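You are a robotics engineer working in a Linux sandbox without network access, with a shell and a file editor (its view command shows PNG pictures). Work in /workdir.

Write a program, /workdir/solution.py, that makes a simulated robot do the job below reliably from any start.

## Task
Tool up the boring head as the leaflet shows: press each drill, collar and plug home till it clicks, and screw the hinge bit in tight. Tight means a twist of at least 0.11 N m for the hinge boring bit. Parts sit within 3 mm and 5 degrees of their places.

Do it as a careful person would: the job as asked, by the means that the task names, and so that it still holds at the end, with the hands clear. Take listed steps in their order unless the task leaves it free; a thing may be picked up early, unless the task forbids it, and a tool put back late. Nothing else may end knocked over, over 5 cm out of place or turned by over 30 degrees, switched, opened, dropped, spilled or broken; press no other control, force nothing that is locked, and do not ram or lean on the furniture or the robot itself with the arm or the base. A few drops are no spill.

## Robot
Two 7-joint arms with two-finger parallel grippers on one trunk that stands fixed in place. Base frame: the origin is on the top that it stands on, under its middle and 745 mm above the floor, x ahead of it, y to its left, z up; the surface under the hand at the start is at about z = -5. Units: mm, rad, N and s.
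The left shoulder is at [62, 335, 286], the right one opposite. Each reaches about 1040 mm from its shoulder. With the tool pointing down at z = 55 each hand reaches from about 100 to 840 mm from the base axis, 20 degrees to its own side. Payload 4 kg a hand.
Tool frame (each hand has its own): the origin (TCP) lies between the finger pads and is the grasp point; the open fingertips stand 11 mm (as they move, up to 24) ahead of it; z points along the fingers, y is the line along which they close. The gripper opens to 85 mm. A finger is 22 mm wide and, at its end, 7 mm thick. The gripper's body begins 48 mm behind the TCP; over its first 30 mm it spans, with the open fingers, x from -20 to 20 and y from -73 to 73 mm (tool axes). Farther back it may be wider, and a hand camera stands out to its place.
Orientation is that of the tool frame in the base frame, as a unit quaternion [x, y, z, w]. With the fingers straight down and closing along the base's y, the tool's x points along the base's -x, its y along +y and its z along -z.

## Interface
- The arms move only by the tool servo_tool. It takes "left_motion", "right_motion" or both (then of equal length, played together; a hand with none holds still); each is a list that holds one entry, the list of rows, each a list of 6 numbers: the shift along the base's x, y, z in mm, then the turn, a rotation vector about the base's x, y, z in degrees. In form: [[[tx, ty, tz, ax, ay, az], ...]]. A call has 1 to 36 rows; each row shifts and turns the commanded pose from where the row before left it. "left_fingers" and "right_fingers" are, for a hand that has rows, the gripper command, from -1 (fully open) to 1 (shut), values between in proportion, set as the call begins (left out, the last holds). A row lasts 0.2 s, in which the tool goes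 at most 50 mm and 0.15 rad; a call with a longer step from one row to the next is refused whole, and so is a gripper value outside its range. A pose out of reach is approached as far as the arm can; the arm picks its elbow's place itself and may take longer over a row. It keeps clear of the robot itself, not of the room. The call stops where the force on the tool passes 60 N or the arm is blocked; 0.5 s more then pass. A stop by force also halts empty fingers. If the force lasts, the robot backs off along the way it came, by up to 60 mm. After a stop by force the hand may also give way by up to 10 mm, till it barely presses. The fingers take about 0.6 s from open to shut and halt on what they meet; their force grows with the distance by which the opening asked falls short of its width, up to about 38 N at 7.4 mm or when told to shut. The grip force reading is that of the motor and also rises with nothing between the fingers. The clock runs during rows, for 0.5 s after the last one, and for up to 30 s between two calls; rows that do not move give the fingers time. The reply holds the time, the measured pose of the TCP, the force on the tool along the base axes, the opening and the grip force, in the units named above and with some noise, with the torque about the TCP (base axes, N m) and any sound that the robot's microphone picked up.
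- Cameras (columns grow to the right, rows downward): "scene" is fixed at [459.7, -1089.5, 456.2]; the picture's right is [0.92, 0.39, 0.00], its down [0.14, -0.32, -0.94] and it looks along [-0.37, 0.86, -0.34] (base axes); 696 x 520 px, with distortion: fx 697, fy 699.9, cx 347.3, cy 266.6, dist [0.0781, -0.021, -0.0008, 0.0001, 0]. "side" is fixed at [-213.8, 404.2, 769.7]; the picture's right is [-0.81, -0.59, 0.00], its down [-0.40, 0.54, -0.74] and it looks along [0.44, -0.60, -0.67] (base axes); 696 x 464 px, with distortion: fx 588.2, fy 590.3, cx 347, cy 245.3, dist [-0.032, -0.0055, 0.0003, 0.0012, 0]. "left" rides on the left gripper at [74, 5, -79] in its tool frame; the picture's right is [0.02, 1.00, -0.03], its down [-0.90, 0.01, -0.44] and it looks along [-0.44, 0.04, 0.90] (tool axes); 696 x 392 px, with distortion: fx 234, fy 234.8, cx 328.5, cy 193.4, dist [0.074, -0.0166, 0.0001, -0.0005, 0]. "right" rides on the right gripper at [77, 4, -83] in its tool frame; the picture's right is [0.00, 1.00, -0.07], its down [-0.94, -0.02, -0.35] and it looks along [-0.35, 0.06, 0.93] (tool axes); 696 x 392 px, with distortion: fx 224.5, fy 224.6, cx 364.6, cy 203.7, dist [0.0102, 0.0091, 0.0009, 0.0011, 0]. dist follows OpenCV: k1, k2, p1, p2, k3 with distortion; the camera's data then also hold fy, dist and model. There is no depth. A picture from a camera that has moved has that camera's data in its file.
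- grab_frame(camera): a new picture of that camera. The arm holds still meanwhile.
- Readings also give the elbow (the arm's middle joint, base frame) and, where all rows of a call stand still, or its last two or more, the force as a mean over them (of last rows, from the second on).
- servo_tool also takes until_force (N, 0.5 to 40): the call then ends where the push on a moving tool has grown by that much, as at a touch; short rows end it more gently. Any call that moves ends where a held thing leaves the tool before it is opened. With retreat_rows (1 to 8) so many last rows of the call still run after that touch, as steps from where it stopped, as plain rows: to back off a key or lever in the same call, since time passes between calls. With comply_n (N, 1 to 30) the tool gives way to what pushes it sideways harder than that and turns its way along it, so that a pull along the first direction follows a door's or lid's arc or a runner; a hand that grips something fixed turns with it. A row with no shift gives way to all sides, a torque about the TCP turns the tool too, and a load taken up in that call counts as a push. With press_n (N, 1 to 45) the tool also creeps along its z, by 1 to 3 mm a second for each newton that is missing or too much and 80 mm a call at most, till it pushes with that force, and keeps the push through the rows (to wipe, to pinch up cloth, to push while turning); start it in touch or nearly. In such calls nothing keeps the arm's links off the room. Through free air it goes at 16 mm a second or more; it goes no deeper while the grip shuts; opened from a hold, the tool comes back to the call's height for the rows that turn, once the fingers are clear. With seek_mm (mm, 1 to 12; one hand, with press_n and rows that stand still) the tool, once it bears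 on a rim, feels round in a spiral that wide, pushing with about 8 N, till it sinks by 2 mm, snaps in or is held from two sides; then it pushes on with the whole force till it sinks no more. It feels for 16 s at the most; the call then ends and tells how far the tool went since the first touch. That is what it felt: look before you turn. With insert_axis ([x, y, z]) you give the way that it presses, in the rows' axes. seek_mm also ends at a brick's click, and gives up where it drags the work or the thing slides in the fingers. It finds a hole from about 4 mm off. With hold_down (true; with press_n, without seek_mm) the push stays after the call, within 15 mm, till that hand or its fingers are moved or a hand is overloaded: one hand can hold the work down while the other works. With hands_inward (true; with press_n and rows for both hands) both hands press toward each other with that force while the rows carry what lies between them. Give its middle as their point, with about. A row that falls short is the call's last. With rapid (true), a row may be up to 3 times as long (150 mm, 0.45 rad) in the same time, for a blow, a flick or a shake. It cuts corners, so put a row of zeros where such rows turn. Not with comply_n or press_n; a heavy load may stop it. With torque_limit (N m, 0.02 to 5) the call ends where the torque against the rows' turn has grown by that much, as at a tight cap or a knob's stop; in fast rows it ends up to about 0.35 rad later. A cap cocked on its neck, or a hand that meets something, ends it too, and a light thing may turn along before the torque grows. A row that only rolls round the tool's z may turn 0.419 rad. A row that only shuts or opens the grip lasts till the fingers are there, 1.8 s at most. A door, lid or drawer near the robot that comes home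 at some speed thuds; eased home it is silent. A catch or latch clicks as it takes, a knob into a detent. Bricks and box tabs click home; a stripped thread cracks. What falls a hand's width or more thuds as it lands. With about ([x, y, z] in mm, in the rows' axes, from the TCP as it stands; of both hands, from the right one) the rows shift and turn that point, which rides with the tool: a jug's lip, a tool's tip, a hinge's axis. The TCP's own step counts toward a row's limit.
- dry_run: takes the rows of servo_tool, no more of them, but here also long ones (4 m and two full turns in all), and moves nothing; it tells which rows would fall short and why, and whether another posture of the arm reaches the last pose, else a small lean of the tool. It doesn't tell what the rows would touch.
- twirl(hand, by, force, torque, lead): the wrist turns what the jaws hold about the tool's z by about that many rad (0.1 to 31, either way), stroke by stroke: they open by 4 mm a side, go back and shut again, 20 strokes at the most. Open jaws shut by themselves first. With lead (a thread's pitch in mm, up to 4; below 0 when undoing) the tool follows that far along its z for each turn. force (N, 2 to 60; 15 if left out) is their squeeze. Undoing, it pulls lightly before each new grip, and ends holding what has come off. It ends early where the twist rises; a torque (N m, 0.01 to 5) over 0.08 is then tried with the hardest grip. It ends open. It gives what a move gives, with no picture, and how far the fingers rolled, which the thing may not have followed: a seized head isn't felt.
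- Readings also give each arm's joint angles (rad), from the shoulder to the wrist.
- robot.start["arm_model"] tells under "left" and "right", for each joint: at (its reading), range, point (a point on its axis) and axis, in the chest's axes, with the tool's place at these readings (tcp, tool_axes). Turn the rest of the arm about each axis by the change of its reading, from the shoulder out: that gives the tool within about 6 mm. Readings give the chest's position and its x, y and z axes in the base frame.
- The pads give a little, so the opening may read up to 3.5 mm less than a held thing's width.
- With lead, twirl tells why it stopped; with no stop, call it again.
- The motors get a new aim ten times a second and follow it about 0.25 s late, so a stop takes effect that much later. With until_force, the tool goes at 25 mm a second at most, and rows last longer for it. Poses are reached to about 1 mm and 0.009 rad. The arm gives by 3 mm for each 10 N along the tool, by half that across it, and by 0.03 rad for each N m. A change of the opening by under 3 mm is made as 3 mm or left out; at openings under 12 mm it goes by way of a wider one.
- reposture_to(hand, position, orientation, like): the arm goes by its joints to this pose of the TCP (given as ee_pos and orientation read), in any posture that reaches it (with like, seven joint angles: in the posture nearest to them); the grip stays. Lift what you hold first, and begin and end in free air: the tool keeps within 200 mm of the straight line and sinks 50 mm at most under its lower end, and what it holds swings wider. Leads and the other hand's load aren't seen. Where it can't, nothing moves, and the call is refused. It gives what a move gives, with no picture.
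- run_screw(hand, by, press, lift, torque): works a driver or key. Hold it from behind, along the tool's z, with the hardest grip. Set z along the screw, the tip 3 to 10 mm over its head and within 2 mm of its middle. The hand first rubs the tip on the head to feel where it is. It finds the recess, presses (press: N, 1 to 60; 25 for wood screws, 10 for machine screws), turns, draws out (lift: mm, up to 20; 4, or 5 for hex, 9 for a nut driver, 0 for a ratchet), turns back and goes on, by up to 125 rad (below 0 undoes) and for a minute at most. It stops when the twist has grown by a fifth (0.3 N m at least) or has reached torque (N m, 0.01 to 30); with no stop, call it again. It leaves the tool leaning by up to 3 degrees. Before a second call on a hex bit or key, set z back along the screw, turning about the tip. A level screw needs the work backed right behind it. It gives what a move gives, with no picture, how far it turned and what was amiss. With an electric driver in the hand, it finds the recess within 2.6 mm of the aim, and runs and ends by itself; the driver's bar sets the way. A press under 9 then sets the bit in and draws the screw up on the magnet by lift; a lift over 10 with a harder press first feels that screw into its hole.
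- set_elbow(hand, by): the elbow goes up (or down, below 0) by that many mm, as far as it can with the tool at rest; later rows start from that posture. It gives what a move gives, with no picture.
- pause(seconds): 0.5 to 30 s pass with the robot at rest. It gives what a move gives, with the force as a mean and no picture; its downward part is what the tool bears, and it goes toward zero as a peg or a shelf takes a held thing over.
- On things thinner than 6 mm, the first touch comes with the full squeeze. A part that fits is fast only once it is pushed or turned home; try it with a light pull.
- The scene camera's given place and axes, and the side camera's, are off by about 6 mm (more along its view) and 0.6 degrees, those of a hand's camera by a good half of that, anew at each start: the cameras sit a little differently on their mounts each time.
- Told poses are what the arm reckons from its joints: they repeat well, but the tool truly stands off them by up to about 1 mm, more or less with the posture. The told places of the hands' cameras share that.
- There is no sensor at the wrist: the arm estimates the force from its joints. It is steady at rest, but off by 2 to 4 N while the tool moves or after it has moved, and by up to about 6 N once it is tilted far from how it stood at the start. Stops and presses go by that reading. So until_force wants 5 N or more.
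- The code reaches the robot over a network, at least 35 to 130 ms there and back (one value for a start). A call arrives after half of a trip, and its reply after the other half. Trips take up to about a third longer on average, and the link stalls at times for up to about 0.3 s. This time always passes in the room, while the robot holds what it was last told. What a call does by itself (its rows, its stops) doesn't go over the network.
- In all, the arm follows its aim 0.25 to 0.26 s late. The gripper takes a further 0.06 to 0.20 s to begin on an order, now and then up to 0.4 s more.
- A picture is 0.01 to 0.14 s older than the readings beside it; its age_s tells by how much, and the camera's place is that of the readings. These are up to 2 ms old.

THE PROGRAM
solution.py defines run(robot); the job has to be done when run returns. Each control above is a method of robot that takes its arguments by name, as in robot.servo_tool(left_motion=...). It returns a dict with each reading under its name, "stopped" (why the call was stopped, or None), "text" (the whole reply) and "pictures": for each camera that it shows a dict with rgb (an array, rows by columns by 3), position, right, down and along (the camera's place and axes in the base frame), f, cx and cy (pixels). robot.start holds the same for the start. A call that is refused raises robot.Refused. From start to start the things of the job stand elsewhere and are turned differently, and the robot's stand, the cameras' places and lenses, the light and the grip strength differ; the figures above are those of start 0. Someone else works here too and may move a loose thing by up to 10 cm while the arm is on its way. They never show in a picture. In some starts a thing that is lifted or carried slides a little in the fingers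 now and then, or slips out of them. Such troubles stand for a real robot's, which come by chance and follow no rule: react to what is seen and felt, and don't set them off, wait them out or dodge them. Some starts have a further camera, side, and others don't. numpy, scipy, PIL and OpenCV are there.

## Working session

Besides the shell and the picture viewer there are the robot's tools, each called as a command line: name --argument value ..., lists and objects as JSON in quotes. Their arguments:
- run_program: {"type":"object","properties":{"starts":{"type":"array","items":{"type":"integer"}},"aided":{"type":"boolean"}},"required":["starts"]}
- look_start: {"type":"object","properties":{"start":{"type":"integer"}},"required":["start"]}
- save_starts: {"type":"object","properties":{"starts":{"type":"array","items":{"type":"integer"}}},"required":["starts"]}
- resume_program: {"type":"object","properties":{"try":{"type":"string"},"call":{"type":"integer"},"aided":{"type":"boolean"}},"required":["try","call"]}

Start 0 reads:
time_s: 0.0
left_ee_pos: [542.1, 38.4, 302.7]
left_orientation: [0.0, 1.0, 0.0, 0.0]
left_force: [0.0, 0.0, 0.0]
left_wrist_torque: [0.0, 0.0, 0.0]
left_opening: 85.1
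left_grasp_force: 0.0
left_joint angles: [0.387, 0.661, -0.344, 0.967, 0.209, 1.543, 2.473]
left_elbow: [299.9, 238.1, 619.0]
right_ee_pos: [419.0, -346.0, 289.2]
right_orientation: [0.0, 1.0, 0.0, 0.0]
right_force: [0.0, 0.0, 0.0]
right_wrist_torque: [0.0, 0.0, 0.0]
right_opening: 85.1
right_grasp_force: 0.1
right_joint angles: [-2.257, -0.819, -1.264, 1.731, -0.775, 1.681, -2.126]
right_elbow: [250.0, -83.1, 569.1]
chest position: [-0.2, -0.1, 285.8]
chest axes: [[1.0, 0.0, 0.0], [0.0, 1.0, 0.0], [0.0, 0.0, 1.0]]
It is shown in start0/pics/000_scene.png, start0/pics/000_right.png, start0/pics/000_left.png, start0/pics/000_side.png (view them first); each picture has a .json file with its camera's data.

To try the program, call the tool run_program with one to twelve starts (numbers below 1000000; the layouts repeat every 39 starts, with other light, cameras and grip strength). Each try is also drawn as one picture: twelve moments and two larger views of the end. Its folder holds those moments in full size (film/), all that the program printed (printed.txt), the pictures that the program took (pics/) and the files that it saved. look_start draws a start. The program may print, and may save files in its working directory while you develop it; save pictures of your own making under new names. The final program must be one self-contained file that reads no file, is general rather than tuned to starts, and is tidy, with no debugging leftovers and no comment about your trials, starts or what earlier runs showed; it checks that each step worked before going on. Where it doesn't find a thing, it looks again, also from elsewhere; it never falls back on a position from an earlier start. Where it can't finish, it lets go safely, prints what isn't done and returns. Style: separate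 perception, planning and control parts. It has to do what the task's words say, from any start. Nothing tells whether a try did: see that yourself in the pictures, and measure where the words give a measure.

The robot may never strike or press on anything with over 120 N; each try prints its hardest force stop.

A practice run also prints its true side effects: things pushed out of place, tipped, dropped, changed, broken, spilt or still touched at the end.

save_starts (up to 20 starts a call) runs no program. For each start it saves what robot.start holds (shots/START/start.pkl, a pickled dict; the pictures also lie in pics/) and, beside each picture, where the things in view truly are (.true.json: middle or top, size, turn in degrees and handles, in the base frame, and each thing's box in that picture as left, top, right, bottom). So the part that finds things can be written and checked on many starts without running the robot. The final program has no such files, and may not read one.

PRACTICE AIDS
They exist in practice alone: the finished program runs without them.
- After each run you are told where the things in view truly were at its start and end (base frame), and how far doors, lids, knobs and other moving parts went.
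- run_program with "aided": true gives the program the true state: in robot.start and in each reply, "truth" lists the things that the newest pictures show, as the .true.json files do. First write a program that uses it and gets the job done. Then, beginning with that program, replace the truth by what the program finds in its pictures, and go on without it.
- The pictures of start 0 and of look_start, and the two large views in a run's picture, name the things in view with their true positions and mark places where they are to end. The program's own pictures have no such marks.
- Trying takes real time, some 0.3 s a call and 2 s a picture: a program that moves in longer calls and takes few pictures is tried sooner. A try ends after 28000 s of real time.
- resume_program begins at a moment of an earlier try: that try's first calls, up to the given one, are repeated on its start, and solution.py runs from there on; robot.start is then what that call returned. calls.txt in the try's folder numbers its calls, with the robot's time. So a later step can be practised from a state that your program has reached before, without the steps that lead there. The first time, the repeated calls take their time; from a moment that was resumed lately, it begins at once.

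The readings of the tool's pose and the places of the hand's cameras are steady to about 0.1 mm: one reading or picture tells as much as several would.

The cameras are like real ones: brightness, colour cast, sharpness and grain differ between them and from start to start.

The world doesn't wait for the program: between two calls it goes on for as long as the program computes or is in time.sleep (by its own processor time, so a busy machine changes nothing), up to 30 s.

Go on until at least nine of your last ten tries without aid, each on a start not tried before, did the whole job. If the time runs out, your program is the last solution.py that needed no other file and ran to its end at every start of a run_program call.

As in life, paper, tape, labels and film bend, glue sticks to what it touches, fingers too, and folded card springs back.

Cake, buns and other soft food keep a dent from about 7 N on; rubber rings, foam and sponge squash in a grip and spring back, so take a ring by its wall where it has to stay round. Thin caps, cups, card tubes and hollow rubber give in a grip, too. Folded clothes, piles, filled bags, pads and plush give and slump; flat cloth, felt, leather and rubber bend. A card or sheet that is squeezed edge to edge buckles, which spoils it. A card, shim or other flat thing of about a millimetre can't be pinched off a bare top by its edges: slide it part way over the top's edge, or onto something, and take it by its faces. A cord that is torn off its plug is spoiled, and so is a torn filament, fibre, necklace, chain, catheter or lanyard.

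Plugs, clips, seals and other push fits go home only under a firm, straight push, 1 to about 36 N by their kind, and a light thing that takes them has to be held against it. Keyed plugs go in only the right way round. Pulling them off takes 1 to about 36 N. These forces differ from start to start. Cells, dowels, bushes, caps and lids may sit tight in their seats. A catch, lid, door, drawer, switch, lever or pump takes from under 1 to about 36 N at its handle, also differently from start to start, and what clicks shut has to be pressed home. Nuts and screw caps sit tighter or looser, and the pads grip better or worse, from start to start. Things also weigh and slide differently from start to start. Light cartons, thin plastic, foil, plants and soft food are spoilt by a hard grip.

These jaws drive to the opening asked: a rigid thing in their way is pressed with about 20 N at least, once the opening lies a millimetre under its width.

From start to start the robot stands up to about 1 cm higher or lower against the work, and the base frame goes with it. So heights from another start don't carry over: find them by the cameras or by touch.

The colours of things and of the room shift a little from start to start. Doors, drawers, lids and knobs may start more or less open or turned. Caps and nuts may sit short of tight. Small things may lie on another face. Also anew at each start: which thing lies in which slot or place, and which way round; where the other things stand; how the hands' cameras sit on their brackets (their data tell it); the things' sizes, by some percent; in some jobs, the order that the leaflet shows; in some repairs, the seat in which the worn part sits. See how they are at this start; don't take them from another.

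```bash
cd /workdir; ls -laR . | head -100; nproc; free -g
```

```text
.:
total 16
drwxr-xr-x  4 agent agent 4096 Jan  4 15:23 .
drwxr-xr-x 22 root  root  4096 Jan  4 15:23 ..
drwxr-xr-x  2 agent agent 4096 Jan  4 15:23 pics
drwxr-xr-x  3 agent agent 4096 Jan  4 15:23 start0

./pics:
total 8
drwxr-xr-x 2 agent agent 4096 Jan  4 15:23 .
drwxr-xr-x 4 agent agent 4096 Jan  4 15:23 ..

./start0:
total 12
drwxr-xr-x 3 agent agent 4096 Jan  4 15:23 .
drwxr-xr-x 4 agent agent 4096 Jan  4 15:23 ..
drwxr-xr-x 2 agent agent 4096 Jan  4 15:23 pics

./start0/pics:
total 1748
drwxr-xr-x 2 agent agent   4096 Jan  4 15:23 .
drwxr-xr-x 3 agent agent   4096 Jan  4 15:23 ..
-rw-r--r-- 1 agent agent    270 Jan  1  1970 000_left.json
-rw-r--r-- 1 agent agent 347607 Jan  1  1970 000_left.png
-rw-r--r-- 1 agent agent    273 Jan  1  1970 000_right.json
-rw-r--r-- 1 agent agent 419280 Jan  1  1970 000_right.png
-rw-r--r-- 1 agent agent    271 Jan  1  1970 000_scene.json
-rw-r--r-- 1 agent agent 550712 Jan  1  1970 000_scene.png
-rw-r--r-- 1 agent agent    275 Jan  1  1970 000_side.json
-rw-r--r-- 1 agent agent 440435 Jan  1  1970 000_side.png
2
               total        used        free      shared  buff/cache   available
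Mem:               3           0           3           0           0           3
Swap:              0           0           0
```

View /workdir/start0/pics/000_scene.png

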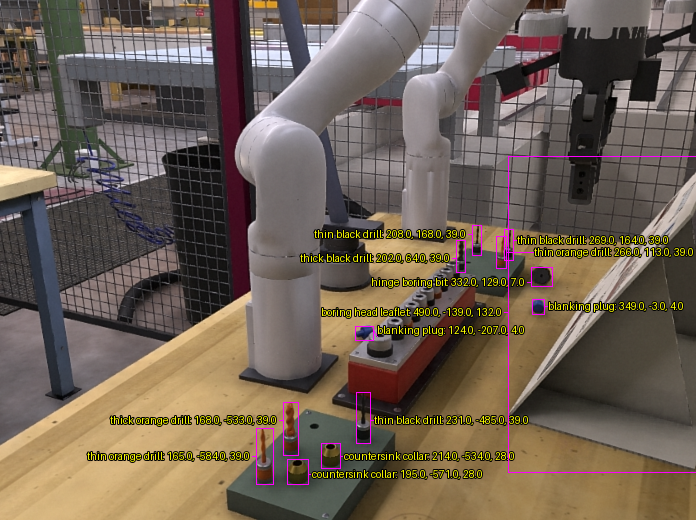

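View /workdir/start0/pics/000_right.png

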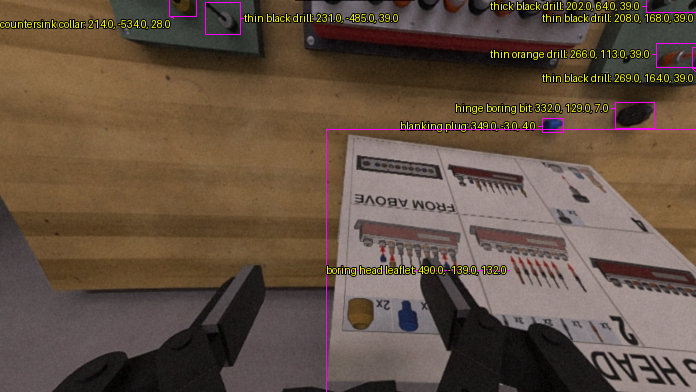

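View /workdir/start0/pics/000_left.png

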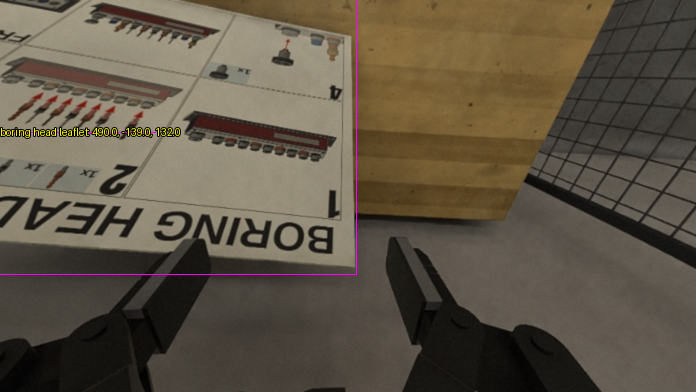

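View /workdir/start0/pics/000_side.png

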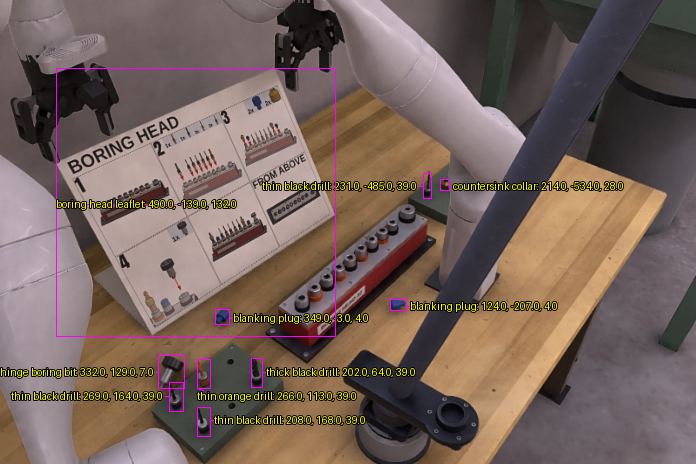

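save_starts --starts '[0,1,2,3,4,5,6,7,8,9,10,11,12,13,14,15,16,17,18,19]'

```text
shots/0: start.pkl, pics/000_scene.true.json, pics/000_right.true.json, pics/000_left.true.json, pics/000_side.true.json
shots/1: start.pkl, pics/000_scene.true.json, pics/000_right.true.json, pics/000_left.true.json, pics/000_side.true.json
shots/2: start.pkl, pics/000_scene.true.json, pics/000_right.true.json, pics/000_left.true.json, pics/000_side.true.json
shots/3: start.pkl, pics/000_scene.true.json, pics/000_right.true.json, pics/000_left.true.json, pics/000_side.true.json
shots/4: start.pkl, pics/000_scene.true.json, pics/000_right.true.json, pics/000_left.true.json, pics/000_side.true.json
shots/5: start.pkl, pics/000_scene.true.json, pics/000_right.true.json, pics/000_left.true.json, pics/000_side.true.json
shots/6: start.pkl, pics/000_scene.true.json, pics/000_right.true.json, pics/000_left.true.json, pics/000_side.true.json
shots/7: start.pkl, pics/000_scene.true.json, pics/000_right.true.json, pics/000_left.true.json, pics/000_side.true.json
shots/8: start.pkl, pics/000_scene.true.json, pics/000_right.true.json, pics/000_left.true.json, pics/000_side.true.json
shots/9: start.pkl, pics/000_scene.true.json, pics/000_right.true.json, pics/000_left.true.json, pics/000_side.true.json
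shots/10: start.pkl, pics/000_scene.true.json, pics/000_right.true.json, pics/000_left.true.json, pics/000_side.true.json
shots/11: start.pkl, pics/000_scene.true.json, pics/000_right.true.json, pics/000_left.true.json, pics/000_side.true.json
shots/12: start.pkl, pics/000_scene.true.json, pics/000_right.true.json, pics/000_left.true.json, pics/000_side.true.json
shots/13: start.pkl, pics/000_scene.true.json, pics/000_right.true.json, pics/000_left.true.json, pics/000_side.true.json
shots/14: start.pkl, pics/000_scene.true.json, pics/000_right.true.json, pics/000_left.true.json, pics/000_side.true.json
shots/15: start.pkl, pics/000_scene.true.json, pics/000_right.true.json, pics/000_left.true.json, pics/000_side.true.json
shots/16: start.pkl, pics/000_scene.true.json, pics/000_right.true.json, pics/000_left.true.json, pics/000_side.true.json
shots/17: start.pkl, pics/000_scene.true.json, pics/000_right.true.json, pics/000_left.true.json, pics/000_side.true.json
shots/18: start.pkl, pics/000_scene.true.json, pics/000_right.true.json, pics/000_left.true.json, pics/000_side.true.json
shots/19: start.pkl, pics/000_scene.true.json, pics/000_right.true.json, pics/000_left.true.json, pics/000_side.true.json
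```

```bash
cd /workdir; cat start0/pics/*.json; ls -R shots | head -40; python3 -V; pip list 2>/dev/null
```

```text
{"position": [467.3, 43.9, 382.2], "right": [-0.0257, 0.9992, 0.0317], "down": [0.8977, 0.0091, 0.4407], "along": [0.44, 0.0397, -0.8972], "f": 234.0, "cx": 328.5, "cy": 193.4, "fy": 234.8, "dist": [0.074, -0.0166, 0.0001, -0.0005, 0], "model": "radial", "age_s": 0.121}{"position": [341.1, -343.5, 373.4], "right": [-0.0034, 0.9977, 0.0674], "down": [0.9351, -0.0207, 0.3537], "along": [0.3543, 0.0642, -0.933], "f": 224.5, "cx": 364.6, "cy": 203.7, "fy": 224.6, "dist": [0.0102, 0.0091, 0.0009, 0.0011, 0], "model": "radial", "age_s": 0.115}{"position": [459.7, -1089.5, 456.2], "right": [0.92, 0.3919, 0.0], "down": [0.135, -0.3169, -0.9388], "along": [-0.3679, 0.8637, -0.3445], "f": 697.0, "cx": 347.3, "cy": 266.6, "fy": 699.9, "dist": [0.0781, -0.021, -0.0008, 0.0001, 0], "model": "radial", "age_s": 0.128}{"position": [-213.8, 404.2, 769.7], "right": [-0.8069, -0.5906, 0.0], "down": [-0.3956, 0.5405, -0.7425], "along": [0.4385, -0.5992, -0.6698], "f": 588.2, "cx": 347.0, "cy": 245.3, "fy": 590.3, "dist": [-0.032, -0.0055, 0.0003, 0.0012, 0], "model": "radial", "age_s": 0.108}shots:
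0
1
10
11
12
13
14
15
16
17
18
19
2
3
4
5
6
7
8
9

shots/0:
pics
start.pkl

shots/0/pics:
000_left.json
000_left.png
000_left.true.json
000_right.json
000_right.png
000_right.true.json
000_scene.json
000_scene.png
000_scene.true.json
000_side.json
000_side.png
000_side.true.json

Python 3.13.15
```

```bash
cd /workdir; cat shots/0/pics/000_side.true.json; echo; cat shots/0/pics/000_scene.true.json; echo; python3 -c "
import pickle,numpy as np,cv2,scipy
print(cv2.__version__,scipy.__version__,np.__version__)
s=pickle.load(open('shots/0/start.pkl','rb'))
for k,v in s.items():
    if k=='pictures':
        for c,p in v.items(): print(c,{a:(b if a!='rgb' else b.shape) for a,b in p.items()})
    else: print(k,repr(v))
"; python3 -c "import matplotlib" ; python3 -c "import torch"; python3 -c "import sklearn"; python3 -c "import numba"; which gcc g++ cc
```

```text
{"time_s": 0.0, "things": [{"name": "thin black drill", "centre": [208.0, 168.0, 39.0], "size": [15.0, 15.0, 76.0], "yaw": -93.0, "tilt": 0, "foot_top_z": [1.0, 77.0], "box": [197, 407, 210, 436]}, {"name": "thin orange drill", "centre": [165.0, -584.0, 39.0], "size": [15.0, 15.0, 76.0], "yaw": -93.0, "tilt": 0, "foot_top_z": [1.0, 77.0]}, {"name": "thin black drill", "centre": [231.0, -485.0, 39.0], "size": [15.0, 15.0, 76.0], "yaw": -93.0, "tilt": 0, "foot_top_z": [1.0, 77.0], "box": [423, 173, 431, 198]}, {"name": "thin orange drill", "centre": [266.0, 113.0, 39.0], "size": [15.0, 15.0, 76.0], "yaw": -93.0, "tilt": 0, "foot_top_z": [1.0, 77.0], "box": [197, 359, 210, 388]}, {"name": "thin black drill", "centre": [269.0, 164.0, 39.0], "size": [15.0, 15.0, 76.0], "yaw": -93.0, "tilt": 0, "foot_top_z": [1.0, 77.0], "box": [169, 382, 183, 411]}, {"name": "thick black drill", "centre": [202.0, 64.0, 39.0], "size": [15.0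, 15.0, 76.0], "yaw": -93.0, "tilt": 0, "foot_top_z": [1.0, 77.0], "box": [251, 358, 262, 387]}, {"name": "thick orange drill", "centre": [168.0, -533.0, 39.0], "size": [15.0, 15.0, 76.0], "yaw": -93.0, "tilt": 0, "foot_top_z": [1.0, 77.0]}, {"name": "countersink collar", "centre": [214.0, -534.0, 28.0], "size": [20.0, 20.0, 18.0], "yaw": -101.0, "tilt": 0, "foot_top_z": [19.0, 37.0], "box": [440, 179, 449, 190]}, {"name": "countersink collar", "centre": [195.0, -571.0, 28.0], "size": [20.0, 20.0, 18.0], "yaw": -102.0, "tilt": 0, "foot_top_z": [19.0, 37.0]}, {"name": "blanking plug", "centre": [349.0, -3.0, 4.0], "size": [19.0, 19.0, 25.0], "yaw": 99.0, "tilt": 90, "foot_top_z": [-5.0, 13.0], "box": [215, 309, 229, 324]}, {"name": "blanking plug", "centre": [124.0, -207.0, 4.0], "size": [19.0, 19.0, 25.0], "yaw": -131.0, "tilt": 90, "foot_top_z": [-5.0, 13.0], "box": [390, 299, 406, 310]}, {"name": "hinge boring bit", "centre": [332.0, 129.0, 7.0], "size": [33.0, 33.0, 46.0], "yaw": 106.0, "tilt": 72, "foot_top_z": [-16.0, 30.0], "box": [158, 355, 184, 388]}, {"name": "boring head leaflet", "centre": [490.0, -139.0, 132.0], "size": [435.0, 200.0, 275.0], "yaw": -97.0, "tilt": 0, "foot_top_z": [-5.0, 270.0], "box": [56, 68, 335, 336]}]}
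{"time_s": 0.0, "things": [{"name": "thin black drill", "centre": [208.0, 168.0, 39.0], "size": [15.0, 15.0, 76.0], "yaw": -93.0, "tilt": 0, "foot_top_z": [1.0, 77.0], "box": [472, 225, 481, 255]}, {"name": "thin orange drill", "centre": [165.0, -584.0, 39.0], "size": [15.0, 15.0, 76.0], "yaw": -93.0, "tilt": 0, "foot_top_z": [1.0, 77.0], "box": [256, 428, 273, 484]}, {"name": "thin black drill", "centre": [231.0, -485.0, 39.0], "size": [15.0, 15.0, 76.0], "yaw": -93.0, "tilt": 0, "foot_top_z": [1.0, 77.0], "box": [356, 392, 370, 443]}, {"name": "thin orange drill", "centre": [266.0, 113.0, 39.0], "size": [15.0, 15.0, 76.0], "yaw": -93.0, "tilt": 0, "foot_top_z": [1.0, 77.0], "box": [496, 236, 506, 268]}, {"name": "thin black drill", "centre": [269.0, 164.0, 39.0], "size": [15.0, 15.0, 76.0], "yaw": -93.0, "tilt": 0, "foot_top_z": [1.0, 77.0], "box": [504, 229, 513, 260]}, {"name": "thick black drill", "centre": [202.0, 64.0, 39.0], "size": [15.0, 15.0, 76.0], "yaw": -93.0, "tilt": 0, "foot_top_z": [1.0, 77.0], "box": [456, 240, 465, 272]}, {"name": "thick orange drill", "centre": [168.0, -533.0, 39.0], "size": [15.0, 15.0, 76.0], "yaw": -93.0, "tilt": 0, "foot_top_z": [1.0, 77.0], "box": [283, 402, 298, 455]}, {"name": "countersink collar", "centre": [214.0, -534.0, 28.0], "size": [20.0, 20.0, 18.0], "yaw": -101.0, "tilt": 0, "foot_top_z": [19.0, 37.0], "box": [321, 443, 340, 468]}, {"name": "countersink collar", "centre": [195.0, -571.0, 28.0], "size": [20.0, 20.0, 18.0], "yaw": -102.0, "tilt": 0, "foot_top_z": [19.0, 37.0], "box": [287, 459, 308, 484]}, {"name": "blanking plug", "centre": [349.0, -3.0, 4.0], "size": [19.0, 19.0, 25.0], "yaw": 99.0, "tilt": 90, "foot_top_z": [-5.0, 13.0], "box": [532, 299, 544, 314]}, {"name": "blanking plug", "centre": [124.0, -207.0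, 4.0], "size": [19.0, 19.0, 25.0], "yaw": -131.0, "tilt": 90, "foot_top_z": [-5.0, 13.0], "box": [355, 326, 373, 340]}, {"name": "hinge boring bit", "centre": [332.0, 129.0, 7.0], "size": [33.0, 33.0, 46.0], "yaw": 106.0, "tilt": 72, "foot_top_z": [-16.0, 30.0], "box": [531, 267, 552, 286]}, {"name": "boring head leaflet", "centre": [490.0, -139.0, 132.0], "size": [435.0, 200.0, 275.0], "yaw": -97.0, "tilt": 0, "foot_top_z": [-5.0, 270.0], "box": [508, 156, 711, 472]}]}
4.12.0 1.16.1 2.3.5
stopped None
text 'time_s: 0.0\nleft_ee_pos: [542.1, 38.4, 302.7]\nleft_orientation: [0.0, 1.0, 0.0, 0.0]\nleft_force: [0.0, 0.0, 0.0]\nleft_wrist_torque: [0.0, 0.0, 0.0]\nleft_opening: 85.1\nleft_grasp_force: 0.0\nleft_joint angles: [0.387, 0.661, -0.344, 0.967, 0.209, 1.543, 2.473]\nleft_elbow: [299.9, 238.1, 619.0]\nright_ee_pos: [419.0, -346.0, 289.2]\nright_orientation: [0.0, 1.0, 0.0, 0.0]\nright_force: [0.0, 0.0, 0.0]\nright_wrist_torque: [0.0, 0.0, 0.0]\nright_opening: 85.1\nright_grasp_force: 0.1\nright_joint angles: [-2.257, -0.819, -1.264, 1.731, -0.775, 1.681, -2.126]\nright_elbow: [250.0, -83.1, 569.1]\nchest position: [-0.2, -0.1, 285.8]\nchest axes: [[1.0, 0.0, 0.0], [0.0, 1.0, 0.0], [0.0, 0.0, 1.0]]'
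time_s 0.0
left_ee_pos [542.1, 38.4, 302.7]
left_orientation [0.0, 1.0, 0.0, 0.0]
left_force [0.0, 0.0, 0.0]
left_wrist_torque [0.0, 0.0, 0.0]
left_opening 85.1
left_grasp_force 0.0
left_joint angles [0.387, 0.661, -0.344, 0.967, 0.209, 1.543, 2.473]
left_elbow [299.9, 238.1, 619.0]
right_ee_pos [419.0, -346.0, 289.2]
right_orientation [0.0, 1.0, 0.0, 0.0]
right_force [0.0, 0.0, 0.0]
right_wrist_torque [0.0, 0.0, 0.0]
right_opening 85.1
right_grasp_force 0.1
right_joint angles [-2.257, -0.819, -1.264, 1.731, -0.775, 1.681, -2.126]
right_elbow [250.0, -83.1, 569.1]
chest position [-0.2, -0.1, 285.8]
chest axes [[1.0, 0.0, 0.0], [0.0, 1.0, 0.0], [0.0, 0.0, 1.0]]
scene {'position': array([  459.7, -1089.5,   456.2]), 'right': array([0.92  , 0.3919, 0.    ]), 'down': array([ 0.135 , -0.3169, -0.9388]), 'along': array([-0.3679,  0.8637, -0.3445]), 'f': 697.0, 'cx': 347.3, 'cy': 266.6, 'fy': 699.9, 'dist': array([ 0.0781, -0.021 , -0.0008,  0.0001,  0.    ]), 'model': 'radial', 'age_s': 0.128, 'rgb': (520, 696, 3)}
right {'position': array([ 341.1, -343.5,  373.4]), 'right': array([-0.0034,  0.9977,  0.0674]), 'down': array([ 0.9351, -0.0207,  0.3537]), 'along': array([ 0.3543,  0.0642, -0.933 ]), 'f': 224.5, 'cx': 364.6, 'cy': 203.7, 'fy': 224.6, 'dist': array([0.0102, 0.0091, 0.0009, 0.0011, 0.    ]), 'model': 'radial', 'age_s': 0.115, 'rgb': (392, 696, 3)}
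left {'position': array([467.3,  43.9, 382.2]), 'right': array([-0.0257,  0.9992,  0.0317]), 'down': array([0.8977, 0.0091, 0.4407]), 'along': array([ 0.44  ,  0.0397, -0.8972]), 'f': 234.0, 'cx': 328.5, 'cy': 193.4, 'fy': 234.8, 'dist': array([ 0.074 , -0.0166,  0.0001, -0.0005,  0.    ]), 'model': 'radial', 'age_s': 0.121, 'rgb': (392, 696, 3)}
side {'position': array([-213.8,  404.2,  769.7]), 'right': array([-0.8069, -0.5906,  0.    ]), 'down': array([-0.3956,  0.5405, -0.7425]), 'along': array([ 0.4385, -0.5992, -0.6698]), 'f': 588.2, 'cx': 347.0, 'cy': 245.3, 'fy': 590.3, 'dist': array([-0.032 , -0.0055,  0.0003,  0.0012,  0.    ]), 'model': 'radial', 'age_s': 0.108, 'rgb': (464, 696, 3)}
arm_model {'left': {'at': [0.38764, 0.66061, -0.34383, 0.96674, 0.20874, 1.54374, 2.47243], 'range': [[-3.05433, 3.05433], [-2.19911, 2.19911], [-3.05433, 3.05433], [0.03491, 2.53073], [-3.05433, 3.05433], [-2.04204, 2.04204], [-3.05433, 3.05433]], 'point': [[60.0, 330.0, -128.3], [62.0, 335.0, 0.0], [184.0, 292.1, 166.2], [299.6, 238.4, 333.6], [459.2, 104.3, 329.3], [542.2, 38.5, 326.4], [542.1, 38.3, 159.0]], 'axis': [[0.0, 0.0, -1.0], [0.378, 0.9258, 0.0], [0.5681, -0.232, 0.7896], [0.6023, 0.771, -0.2068], [0.7842, -0.6199, -0.027], [0.6201, 0.7845, 0.0003], [0.0002, 0.0002, -1.0]], 'slides': [False, False, False, False, False, False, False], 'tcp': [542.2, 38.4, 16.9], 'tool_axes': [[-1.0, -0.0003, -0.0002], [-0.0003, 1.0, 0.0002], [0.0002, 0.0002, -1.0]]}, 'right': {'at': [-2.25671, -0.81821, -1.26309, 1.73119, -0.77528, 1.68023, -2.12668], 'range': [[-3.05433, 3.05433], [-2.19911, 2.19911], [-3.05433, 3.05433], [0.03491, 2.53073], [-3.05433, 3.05433], [-2.04204, 2.04204], [-3.05433, 3.05433]], 'point': [[60.0, -330.0, -128.3], [55.8, -326.6, 0.0], [148.2, -203.7, 143.8], [249.6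, -82.9, 283.2], [363.1, -256.8, 301.5], [418.8, -346.2, 313.0], [419.0, -346.1, 145.6]], 'axis': [[0.0, 0.0, 1.0], [0.7739, -0.6333, 0.0], [-0.4623, -0.5649, -0.6835], [0.6469, 0.3122, -0.6957], [-0.5248, 0.8442, -0.1091], [0.8493, 0.528, 0.0001], [0.0, -0.0002, 1.0]], 'slides': [False, False, False, False, False, False, False], 'tcp': [419.0, -346.0, 3.5], 'tool_axes': [[-1.0, -0.0003, 0.0], [-0.0003, 1.0, 0.0002], [0.0, 0.0002, -1.0]]}}Traceback (most recent call last):
  File "<string>", line 1, in <module>
    import matplotlib
ModuleNotFoundError: No module named 'matplotlib'
Traceback (most recent call last):
  File "<string>", line 1, in <module>
    import torch
ModuleNotFoundError: No module named 'torch'
Traceback (most recent call last):
  File "<string>", line 1, in <module>
    import sklearn
ModuleNotFoundError: No module named 'sklearn'
Traceback (most recent call last):
  File "<string>", line 1, in <module>
    import numba
ModuleNotFoundError: No module named 'numba'
which: no gcc in (/usr/local/sbin:/usr/local/bin:/usr/sbin:/usr/bin:/sbin:/bin)
which: no g++ in (/usr/local/sbin:/usr/local/bin:/usr/sbin:/usr/bin:/sbin:/bin)
which: no cc in (/usr/local/sbin:/usr/local/bin:/usr/sbin:/usr/bin:/sbin:/bin)
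```

save_starts --starts '[20,21,22,23,24,25,26,27,28,29,30,31,32,33,34,35,36,37,38]'

```text
shots/20: start.pkl, pics/000_scene.true.json, pics/000_right.true.json, pics/000_left.true.json, pics/000_side.true.json
shots/21: start.pkl, pics/000_scene.true.json, pics/000_right.true.json, pics/000_left.true.json, pics/000_side.true.json
shots/22: start.pkl, pics/000_scene.true.json, pics/000_right.true.json, pics/000_left.true.json, pics/000_side.true.json
shots/23: start.pkl, pics/000_scene.true.json, pics/000_right.true.json, pics/000_left.true.json, pics/000_side.true.json
shots/24: start.pkl, pics/000_scene.true.json, pics/000_right.true.json, pics/000_left.true.json, pics/000_side.true.json
shots/25: start.pkl, pics/000_scene.true.json, pics/000_right.true.json, pics/000_left.true.json, pics/000_side.true.json
shots/26: start.pkl, pics/000_scene.true.json, pics/000_right.true.json, pics/000_left.true.json, pics/000_side.true.json
shots/27: start.pkl, pics/000_scene.true.json, pics/000_right.true.json, pics/000_left.true.json, pics/000_side.true.json
shots/28: start.pkl, pics/000_scene.true.json, pics/000_right.true.json, pics/000_left.true.json, pics/000_side.true.json
shots/29: start.pkl, pics/000_scene.true.json, pics/000_right.true.json, pics/000_left.true.json, pics/000_side.true.json
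shots/30: start.pkl, pics/000_scene.true.json, pics/000_right.true.json, pics/000_left.true.json, pics/000_side.true.json
shots/31: start.pkl, pics/000_scene.true.json, pics/000_right.true.json, pics/000_left.true.json, pics/000_side.true.json
shots/32: start.pkl, pics/000_scene.true.json, pics/000_right.true.json, pics/000_left.true.json, pics/000_side.true.json
shots/33: start.pkl, pics/000_scene.true.json, pics/000_right.true.json, pics/000_left.true.json, pics/000_side.true.json
shots/34: start.pkl, pics/000_scene.true.json, pics/000_right.true.json, pics/000_left.true.json, pics/000_side.true.json
shots/35: start.pkl, pics/000_scene.true.json, pics/000_right.true.json, pics/000_left.true.json, pics/000_side.true.json
shots/36: start.pkl, pics/000_scene.true.json, pics/000_right.true.json, pics/000_left.true.json, pics/000_side.true.json
shots/37: start.pkl, pics/000_scene.true.json, pics/000_right.true.json, pics/000_left.true.json, pics/000_side.true.json
shots/38: start.pkl, pics/000_scene.true.json, pics/000_right.true.json, pics/000_left.true.json, pics/000_side.true.json
```

```bash
cd /workdir; mkdir -p dev view; cat > dev/summ.py <<'E'
import json,pickle,numpy as np
for s in range(39):
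    st=pickle.load(open(f'shots/{s}/start.pkl','rb'))
    t=json.load(open(f'shots/{s}/pics/000_scene.true.json'))['things']
    print('---',s,list(st['pictures']),st['left_ee_pos'],st['right_ee_pos'],st['left_orientation'],st['right_orientation'],st['chest position'])
    print('  ',st['left_joint angles'],st['right_joint angles'])
    print('  ','; '.join(f"{''.join(w[:3] if w.startswith('thi')==0 else w[3] for w in x['name'].split()[:2])} {[int(v) for v in x['centre']]} {x['size'][0]:.0f}x{x['size'][2]:.0f} y{x['yaw']:.0f} t{x['tilt']}" for x in t))
E
python3 dev/summ.py | head -60
```

```text
--- 0 ['scene', 'right', 'left', 'side'] [542.1, 38.4, 302.7] [419.0, -346.0, 289.2] [0.0, 1.0, 0.0, 0.0] [0.0, 1.0, 0.0, 0.0] [-0.2, -0.1, 285.8]
   [0.387, 0.661, -0.344, 0.967, 0.209, 1.543, 2.473] [-2.257, -0.819, -1.264, 1.731, -0.775, 1.681, -2.126]
   nbla [208, 168, 39] 15x76 y-93 t0; nora [165, -584, 39] 15x76 y-93 t0; nbla [231, -485, 39] 15x76 y-93 t0; nora [266, 113, 39] 15x76 y-93 t0; nbla [269, 164, 39] 15x76 y-93 t0; cbla [202, 64, 39] 15x76 y-93 t0; cora [168, -533, 39] 15x76 y-93 t0; coucol [214, -534, 28] 20x18 y-101 t0; coucol [195, -571, 28] 20x18 y-102 t0; blaplu [349, -3, 4] 19x25 y99 t90; blaplu [124, -207, 4] 19x25 y-131 t90; hinbor [332, 129, 7] 33x46 y106 t72; borhea [490, -139, 132] 435x275 y-97 t0
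--- 1 ['scene', 'right', 'left', 'side'] [455.4, -62.2, 379.0] [382.4, -447.2, 316.2] [0.0, 1.0, 0.0, 0.0] [0.0, 1.0, 0.0, 0.0] [0.0, -0.0, 285.7]
   [0.782, 0.634, 0.007, 0.735, -0.003, 1.775, 2.365] [0.168, 0.091, 0.578, 1.747, -0.051, 1.319, -2.723]
   nbla [97, 128, 40] 15x75 y-83 t0; nora [190, -618, 40] 15x75 y-83 t0; nbla [156, 136, 40] 15x75 y-83 t0; nora [184, -567, 40] 15x75 y-83 t0; nbla [162, 85, 40] 15x75 y-83 t0; cbla [110, 27, 40] 15x75 y-83 t0; cora [236, -509, 40] 15x75 y-83 t0; coucol [233, -578, 29] 19x18 y115 t0; coucol [233, -620, 29] 19x18 y-84 t0; blaplu [164, -65, 15] 18x25 y-179 t90; blaplu [238, -207, 6] 18x25 y99 t90; hinbor [101, 194, 9] 32x45 y128 t72; borhea [414, -101, 124] 406x256 y-79 t0
--- 2 ['scene', 'right', 'left', 'side'] [437.6, 140.4, 283.7] [455.7, -297.1, 289.8] [0.004, 1.0, 0.002, 0.001] [0.0, 1.0, 0.0, 0.001] [0.1, 0.2, 285.9]
   [-0.016, 0.374, -0.682, 1.566, 0.246, 1.29, 2.447] [-0.785, 0.688, -1.531, 1.62, 0.689, 1.506, 2.354]
   nbla [161, 145, 38] 16x80 y-59 t0; nora [475, -489, 38] 16x80 y-59 t0; nbla [107, 112, 38] 16x80 y-59 t0; nora [164, 19, 38] 16x80 y-59 t0; nbla [503, -535, 38] 16x80 y-59 t0; cbla [190, 99, 38] 16x80 y-59 t0; cora [500, -409, 38] 16x80 y-59 t0; coucol [505, -452, 26] 21x19 y-37 t0; coucol [532, -496, 26] 21x19 y-59 t0; blaplu [186, 223, 1] 20x27 y-59 t90; blaplu [388, -151, 1] 20x27 y125 t90; hinbor [189, -138, 4] 35x49 y-161 t72; borhea [655, -143, 132] 447x283 y-64 t0
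--- 3 ['scene', 'right', 'left', 'side'] [542.3, -39.4, 308.2] [403.8, -479.3, 329.4] [-0.002, 1.0, -0.001, 0.0] [0.0, 1.0, 0.0, 0.0] [0.0, 0.1, 285.8]
   [0.62, 0.778, -0.096, 0.696, 0.066, 1.669, 2.457] [0.339, 0.202, 0.929, 1.634, -0.164, 1.388, -2.531]
   nbla [459, -470, 43] 15x78 y-60 t0; nora [104, 136, 43] 15x78 y-60 t0; nbla [486, -516, 43] 15x78 y-60 t0; nora [184, 122, 43] 15x78 y-60 t0; nbla [157, 45, 43] 15x78 y-60 t0; cbla [157, 167, 43] 15x78 y-60 t0; cora [486, -393, 43] 15x78 y-60 t0; coucol [499, -441, 32] 20x18 y100 t0; coucol [457, -416, 32] 20x18 y104 t0; blaplu [127, 2, 7] 19x26 y128 t90; blaplu [605, -407, 7] 19x26 y10 t90; hinbor [216, 234, 10] 34x47 y-32 t72; borhea [502, 59, 137] 440x278 y-47 t0
--- 4 ['scene', 'right', 'left', 'side'] [414.0, 201.2, 352.5] [445.4, -115.1, 321.7] [0.001, 1.0, 0.001, 0.0] [0.0, 1.0, 0.001, 0.001] [-0.2, 0.0, 285.7]
   [-0.147, 0.201, -0.613, 1.525, 0.117, 1.452, 2.674] [0.044, 0.398, -0.698, 1.41, 0.255, 1.424, 2.402]
   nbla [434, -396, 40] 16x81 y-53 t0; nora [402, -352, 40] 16x81 y-53 t0; nbla [-20, 213, 40] 16x81 y-53 t0; nora [31, 252, 40] 16x81 y-53 t0; nbla [420, -270, 40] 16x81 y-53 t0; cbla [46, 125, 40] 16x81 y-53 t0; cora [64, 208, 40] 16x81 y-53 t0; coucol [449, -331, 28] 21x19 y-103 t0; coucol [367, -298, 28] 21x19 y116 t0; blaplu [8, 96, 3] 20x27 y-6 t90; blaplu [536, -382, 3] 20x27 y-132 t90; hinbor [-60, 246, 16] 35x49 y138 t108; borhea [380, 122, 121] 405x256 y-52 t0
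--- 5 ['scene', 'right', 'left', 'side'] [455.3, -64.2, 374.2] [481.2, -529.8, 275.5] [0.0, 1.0, 0.0, 0.0] [0.0, 1.0, -0.001, 0.0] [-0.1, -0.1, 285.8]
   [0.784, 0.635, 0.007, 0.745, -0.005, 1.761, 2.361] [0.017, 0.452, 0.716, 1.473, -0.298, 1.326, -2.423]
   nbla [244, -557, 36] 15x78 y-85 t0; nora [185, 144, 36] 15x78 y-85 t0; nbla [248, -610, 36] 15x78 y-85 t0; nora [246, 149, 36] 15x78 y-85 t0; nbla [194, 38, 36] 15x78 y-85 t0; cbla [301, -498, 36] 15x78 y-85 t0; cora [251, 96, 36] 15x78 y-85 t0; coucol [387, -530, 0] 20x18 y-65 t90; coucol [299, -589, 25] 20x18 y-2 t0; blaplu [346, -259, 0] 19x26 y-75 t90; blaplu [375, -204, 0] 19x26 y-3 t90; hinbor [110, -133, 3] 34x47 y136 t72; borhea [544, -312, 134] 454x287 y-84 t0
--- 6 ['scene', 'right', 'left', 'side'] [459.8, 3.2, 382.8] [234.6, -633.6, 345.5] [0.0, 1.0, 0.0, 0.001] [0.0, 1.0, 0.0, 0.0] [-0.0, -0.0, 285.7]
   [0.621, 0.511, -0.127, 0.939, 0.065, 1.693, 2.416] [-0.438, 0.096, 0.689, 1.653, -0.061, 1.414, -2.007]
   nbla [243, 152, 44] 15x76 y-85 t0; nora [295, -496, 44] 15x76 y-85 t0; nbla [184, 148, 44] 15x76 y-85 t0; nora [243, -603, 44] 15x76 y-85 t0; nbla [192, 45, 44] 15x76 y-85 t0; cbla [239, -552, 44] 15x76 y-85 t0; cora [247, 101, 44] 15x76 y-85 t0; coucol [282, -540, 32] 20x18 y51 t0; coucol [304, -574, 32] 20x18 y-82 t0; blaplu [344, 171, 9] 19x25 y58 t90; blaplu [392, -553, 9] 19x25 y12 t90; hinbor [152, -35, 12] 33x46 y-159 t72; borhea [498, -233, 141] 450x285 y-99 t0
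--- 7 ['scene', 'right', 'left', 'side'] [458.6, -40.9, 362.7] [390.4, -490.5, 295.6] [-0.003, 1.0, -0.002, 0.001] [0.0, 1.0, 0.0, 0.0] [-0.0, -0.0, 285.8]
   [0.792, 0.579, 0.105, 0.883, -0.059, 1.679, 2.426] [0.084, 0.175, 0.644, 1.737, -0.108, 1.267, -2.555]
   nbla [321, -561, 40] 15x75 y-82 t0; nora [235, 32, 40] 15x75 y-82 t0; nbla [372, -502, 40] 15x75 y-82 t0; nora [328, -612, 40] 15x75 y-82 t0; nbla [221, 133, 40] 15x75 y-82 t0; cbla [287, 91, 40] 15x75 y-82 t0; cora [280, 141, 40] 15x75 y-82 t0; coucol [360, -546, 29] 19x18 y-73 t0; coucol [379, -599, 29] 19x18 y97 t0; blaplu [404, -226, 5] 19x25 y85 t90; blaplu [233, -387, 5] 19x25 y-79 t90; hinbor [262, 224, 9] 32x45 y-154 t72; borhea [553, -181, 139] 452x286 y-81 t0
--- 8 ['scene', 'right', 'left', 'side'] [456.2, -60.7, 384.1] [418.4, -624.8, 292.0] [0.0, 1.0, 0.001, 0.0] [0.0, 1.0, 0.0, 0.0] [0.1, 0.1, 285.8]
   [0.789, 0.635, 0.035, 0.714, -0.021, 1.794, 2.375] [-0.555, 0.387, 0.204, 1.426, -0.079, 1.339, -2.381]
   nbla [257, -555, 46] 16x80 y-81 t0; nora [265, -609, 46] 16x80 y-81 t0; nbla [218, 97, 46] 16x80 y-81 t0; nora [311, -492, 46] 16x80 y-81 t0; nbla [210, 150, 46] 16x80 y-81 t0; cbla [164, 33, 46] 16x80 y-81 t0; cora [147, 141, 46] 16x80 y-81 t0; coucol [311, -560, 34] 21x19 y-143 t0; coucol [305, -608, 34] 21x19 y145 t0; blaplu [312, 99, 9] 20x27 y-166 t90; blaplu [363, -512, 9] 20x27 y65 t90; hinbor [131, -198, 12] 35x48 y107 t72; borhea [455, -199, 125] 400x253 y-70 t0
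--- 9 ['scene', 'right', 'left', 'side'] [459.6, -29.0, 372.0] [207.9, -781.7, 287.5] [0.0, 1.0, 0.0, 0.001] [0.0, 1.0, 0.0, 0.0] [0.2, -0.1, 286.0]
   [0.756, 0.562, 0.056, 0.881, -0.028, 1.696, 2.429] [-1.044, 0.419, 0.328, 1.403, -0.136, 1.34, -1.765]
   nbla [263, 10, 45] 16x79 y-93 t0; nora [331, 114, 45] 16x79 y-93 t0; nbla [328, 60, 45] 16x79 y-93 t0; nora [229, -639, 45] 16x79 y-93 t0; nbla [269, 117, 45] 16x79 y-93 t0; cbla [232, -585, 45] 16x79 y-93 t0; cora [297, -535, 45] 16x79 y-93 t0; coucol [311, -600, 33] 20x18 y82 t0; coucol [268, -636, 33] 20x18 y-83 t0; blaplu [176, 89, 8] 19x26 y48 t90; blaplu [315, -494, 8] 19x26 y177 t90; hinbor [433, 19, 11] 34x48 y-33 t72; borhea [604, -293, 133] 427x270 y-96 t0
--- 10 ['scene', 'right', 'left', 'side'] [540.2, -61.1, 302.7] [443.4, -595.2, 313.6] [0.0, 1.0, 0.0, 0.0] [0.001, 1.0, -0.001, 0.001] [-0.0, -0.1, 285.9]
   [0.682, 0.819, 0.002, 0.628, -0.002, 1.695, 2.461] [-0.269, 0.398, 0.518, 1.375, -0.195, 1.415, -2.36]
   nbla [128, 50, 42] 16x80 y-77 t0; nora [259, -531, 42] 16x80 y-77 t0; nbla [165, 170, 42] 16x80 y-77 t0; nora [104, 156, 42] 16x80 y-77 t0; nbla [308, -464, 42] 16x80 y-77 t0; cbla [177, 117, 42] 16x80 y-77 t0; cora [271, -584, 42] 16x80 y-77 t0; coucol [273, -488, 31] 21x19 y89 t0; coucol [316, -566, 31] 21x19 y-59 t0; blaplu [81, 6, 5] 20x27 y120 t90; blaplu [150, -439, 5] 20x27 y86 t90; borhea [517, -245, 134] 438x277 y-81 t0
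--- 11 ['scene', 'right', 'left', 'side'] [364.8, 90.7, 367.9] [486.9, -240.8, 281.4] [0.0, 1.0, 0.0, -0.001] [0.0, 1.0, 0.0, 0.0] [-0.0, -0.0, 285.8]
   [0.368, 0.199, -0.372, 1.454, 0.072, 1.503, 2.403] [-0.353, 0.452, -0.841, 1.522, 0.342, 1.321, 2.618]
   nbla [168, 136, 37] 15x78 y-58 t0; nora [490, -492, 37] 15x78 y-58 t0; nbla [514, -414, 37] 15x78 y-58 t0; nora [196, 91, 37] 15x78 y-58 t0; nbla [518, -536, 37] 15x78 y-58 t0; cbla [116, 103, 37] 15x78 y-58 t0; cora [172, 14, 37] 15x78 y-58 t0; coucol [548, -483, 26] 20x18 y-52 t0; coucol [458, -431, 26] 20x18 y-118 t0; blaplu [185, -186, 1] 19x26 y-19 t90; blaplu [246, -214, 1] 19x26 y164 t90; hinbor [280, 139, 5] 34x47 y26 t72; borhea [557, 42, 123] 416x262 y-53 t0
--- 12 ['scene', 'right', 'left', 'side'] [450.7, 90.7, 284.2] [452.5, -301.4, 315.4] [0.0, 1.0, 0.0, 0.0] [0.001, 1.0, 0.0, 0.001] [-0.0, 0.2, 285.7]
   [0.241, 0.419, -0.463, 1.449, 0.188, 1.318, 2.426] [-0.805, 0.606, -1.487, 1.567, 0.604, 1.525, 2.445]
   nbla [284, 222, 36] 15x77 y-83 t0; nora [364, -423, 36] 15x77 y-83 t0; nbla [224, 215, 36] 15x77 y-83 t0; nora [317, -534, 36] 15x77 y-83 t0; nbla [237, 111, 36] 15x77 y-83 t0; cbla [310, -482, 36] 15x77 y-83 t0; cora [291, 170, 36] 15x77 y-83 t0; coucol [330, -438, 25] 20x18 y-75 t0; coucol [358, -497, 25] 20x18 y-71 t0; blaplu [177, 88, 1] 19x26 y-16 t90; blaplu [202, -162, 1] 19x26 y67 t90; hinbor [299, 302, 4] 33x47 y-83 t72; borhea [516, -154, 130] 439x277 y-85 t0
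--- 13 ['scene', 'right', 'left', 'side'] [482.5, 250.2, 296.1] [433.6, -621.6, 283.0] [0.0, 1.0, -0.001, 0.0] [0.0, 1.0, 0.0, 0.0] [0.1, 0.1, 285.7]
   [-0.583, 0.667, -1.384, 1.501, 0.653, 1.51, 2.344] [-0.456, 0.419, 0.321, 1.417, -0.133, 1.326, -2.358]
   nbla [257, 133, 47] 16x81 y-88 t0; nora [193, 130, 47] 16x81 y-88 t0; nbla [225, -629, 47] 16x81 y-88 t0; nora [197, 20, 47] 16x81 y-88 t0; nbla [223, -574, 47] 16x81 y-88 t0; cbla [284, -516, 47] 16x81 y-88 t0; cora [259, 78, 47] 16x81 y-88 t0; coucol [273, -562, 35] 21x19 y-82 t0; coucol [296, -616, 35] 21x19 y120 t0; blaplu [335, 140, 9] 20x27 y15 t90; blaplu [125, -269, 9] 20x27 y-84 t90; hinbor [333, -181, 13] 35x49 y64 t72; borhea [502, -368, 126] 399x252 y-87 t0
--- 14 ['scene', 'right', 'left', 'side'] [458.1, -41.2, 382.1] [343.9, -524.2, 352.8] [0.0, 1.0, 0.0, 0.0] [-0.001, 1.0, 0.0, 0.0] [-0.1, -0.3, 285.9]
   [0.747, 0.592, -0.003, 0.798, 0.002, 1.751, 2.391] [-0.237, 0.072, 0.401, 1.642, -0.03, 1.435, -2.499]
   nbla [220, -575, 43] 16x81 y-95 t0; nora [286, 126, 43] 16x81 y-95 t0; nbla [350, 120, 43] 16x81 y-95 t0; nora [276, 17, 43] 16x81 y-95 t0; nbla [345, 66, 43] 16x81 y-95 t0; cbla [289, -527, 43] 16x81 y-95 t0; cora [215, -630, 43] 16x81 y-95 t0; coucol [232, -512, 31] 21x19 y136 t0; coucol [273, -574, 31] 21x19 y-159 t0; blaplu [238, -19, 6] 20x27 y-47 t90; blaplu [185, -186, 6] 20x27 y-123 t90; hinbor [423, -217, 9] 35x49 y10 t72; borhea [587, -365, 130] 423x267 y-89 t0
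--- 15 ['scene', 'right', 'left', 'side'] [540.3, 55.0, 284.5] [361.1, -283.9, 330.9] [0.001, 1.0, 0.0, 0.0] [0.0, 1.0, 0.0, 0.0] [0.2, 0.2, 285.9]
   [0.295, 0.656, -0.466, 1.065, 0.278, 1.478, 2.443] [1.993, -0.55, 1.223, 1.815, 0.513, 1.539, 2.299]
   nbla [274, 72, 37] 15x78 y-88 t0; nora [299, -525, 37] 15x78 y-88 t0; nbla [358, -469, 37] 15x78 y-88 t0; nora [333, 127, 37] 15x78 y-88 t0; nbla [330, 180, 37] 15x78 y-88 t0; cbla [269, 177, 37] 15x78 y-88 t0; cora [302, -577, 37] 15x78 y-88 t0; coucol [358, -533, 25] 20x18 y-153 t0; coucol [339, -583, 25] 20x18 y102 t0; blaplu [257, 14, 1] 19x26 y-162 t90; blaplu [395, -337, 1] 19x26 y4 t90; hinbor [235, -151, 4] 34x47 y82 t72; borhea [581, -286, 117] 399x252 y-90 t0
--- 16 ['scene', 'right', 'left', 'side'] [455.0, 64.3, 377.1] [371.6, -269.5, 326.4] [0.0, 1.0, 0.0, 0.0] [0.0, 1.0, -0.001, -0.001] [0.1, -0.1, 285.8]
   [0.407, 0.415, -0.312, 1.127, 0.124, 1.616, 2.454] [2.073, -0.541, 1.292, 1.796, 0.518, 1.518, 2.285]
   nbla [105, 249, 39] 15x75 y-59 t0; nora [54, 218, 39] 15x75 y-59 t0; nbla [131, 205, 39] 15x75 y-59 t0; nora [435, -311, 39] 15x75 y-59 t0; nbla [106, 130, 39] 15x75 y-59 t0; cbla [436, -430, 39] 15x75 y-59 t0; cora [410, -385, 39] 15x75 y-59 t0; coucol [406, -330, 27] 20x18 y-79 t0; coucol [464, -383, 27] 20x18 y125 t0; blaplu [194, 248, 4] 19x25 y-26 t90; blaplu [412, -96, 4] 19x25 y13 t90; hinbor [272, 17, 7] 33x46 y127 t72; borhea [523, 24, 137] 453x286 y-57 t0
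--- 17 ['scene', 'right', 'left', 'side'] [459.4, -5.4, 379.3] [477.4, -558.0, 301.8] [0.001, 1.0, 0.0, 0.0] [0.001, 1.0, 0.0, 0.0] [0.1, -0.2, 285.9]
   [0.703, 0.522, 0.016, 0.929, -0.009, 1.693, 2.452] [-0.049, 0.459, 0.728, 1.377, -0.304, 1.417, -2.374]
   nbla [480, -359, 41] 15x76 y-54 t0; nora [53, 134, 41] 15x76 y-54 t0; nbla [131, 128, 41] 15x76 y-54 t0; nora [101, 169, 41] 15x76 y-54 t0; nbla [492, -477, 41] 15x76 y-54 t0; cbla [113, 51, 41] 15x76 y-54 t0; cora [462, -435, 41] 15x76 y-54 t0; coucol [503, -427, 29] 20x18 y143 t0; coucol [451, -400, 29] 20x18 y-137 t0; blaplu [173, 27, 6] 19x25 y-139 t90; blaplu [592, -414, 6] 19x25 y128 t90; hinbor [33, 229, 9] 33x46 y-130 t72; borhea [536, -48, 122] 398x251 y-35 t0
--- 18 ['scene', 'right', 'left', 'side'] [455.8, -61.7, 380.0] [210.4, -780.8, 302.3] [-0.001, 1.0, 0.0, 0.0] [0.0, 1.0, 0.001, 0.001] [0.0, 0.0, 285.7]
   [0.717, 0.641, -0.164, 0.726, 0.099, 1.778, 2.313] [-0.906, 0.431, 0.545, 1.37, -0.223, 1.401, -1.695]
   nbla [263, 115, 41] 15x77 y-94 t0; nora [208, -638, 41] 15x77 y-94 t0; nbla [320, 58, 41] 15x77 y-94 t0; nora [255, 10, 41] 15x77 y-94 t0; nbla [324, 111, 41] 15x77 y-94 t0; cbla [277, -538, 41] 15x77 y-94 t0; cora [212, -586, 41] 15x77 y-94 t0; coucol [255, -584, 30] 20x18 y-106 t0; coucol [264, -643, 30] 20x18 y-97 t0; blaplu [155, -92, 5] 19x26 y9 t90; blaplu [144, -492, 5] 19x26 y76 t90; hinbor [203, -72, 10] 33x47 y147 t63; borhea [508, -232, 131] 427x270 y-84 t0
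--- 19 ['scene', 'right', 'left', 'side'] [542.2, -37.3, 291.5] [391.3, -547.2, 374.5] [-0.001, 1.0, 0.0, 0.0] [-0.001, 1.0, 0.0, 0.0] [-0.1, -0.0, 285.8]
   [0.651, 0.768, 0.007, 0.764, -0.005, 1.611, 2.494] [-0.168, 0.204, 0.534, 1.435, -0.105, 1.532, -2.443]
   nbla [181, 142, 40] 16x81 y-76 t0; nora [256, 104, 40] 16x81 y-76 t0; nbla [401, -473, 40] 16x81 y-76 t0; nora [243, 158, 40] 16x81 y-76 t0; nbla [366, -595, 40] 16x81 y-76 t0; cbla [207, 36, 40] 16x81 y-76 t0; cora [352, -542, 40] 16x81 y-76 t0; coucol [406, -551, 28] 21x19 y-77 t0; coucol [351, -466, 28] 21x19 y-160 t0; blaplu [180, -235, 2] 20x27 y149 t90; blaplu [408, -318, 2] 20x27 y-160 t90; hinbor [391, -65, 5] 35x49 y-150 t72; borhea [601, -145, 128] 431x272 y-68 t0Traceback (most recent call last):
  File "/workdir/dev/summ.py", line 6, in <module>
    print('  ',st['left_joint angles'],st['right_joint angles'])
    ~~~~~^^^^^^^^^^^^^^^^^^^^^^^^^^^^^^^^^^^^^^^^^^^^^^^^^^^^^^^
BrokenPipeError: [Errno 32] Broken pipe
```

```bash
cd /workdir; python3 -c "
import cv2,numpy as np
ims=[cv2.imread(f'shots/{s}/pics/000_side.png') for s in range(1,7)]
cv2.imwrite('view/a.png',np.vstack([np.hstack(ims[i:i+2]) for i in (0,2,4)]))
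im=cv2.imread('shots/0/pics/000_side.png')[60:464,40:460]
cv2.imwrite('view/b.png',cv2.resize(im,None,fx=3,fy=3,interpolation=cv2.INTER_CUBIC))
"
```

```text
(no output)
```

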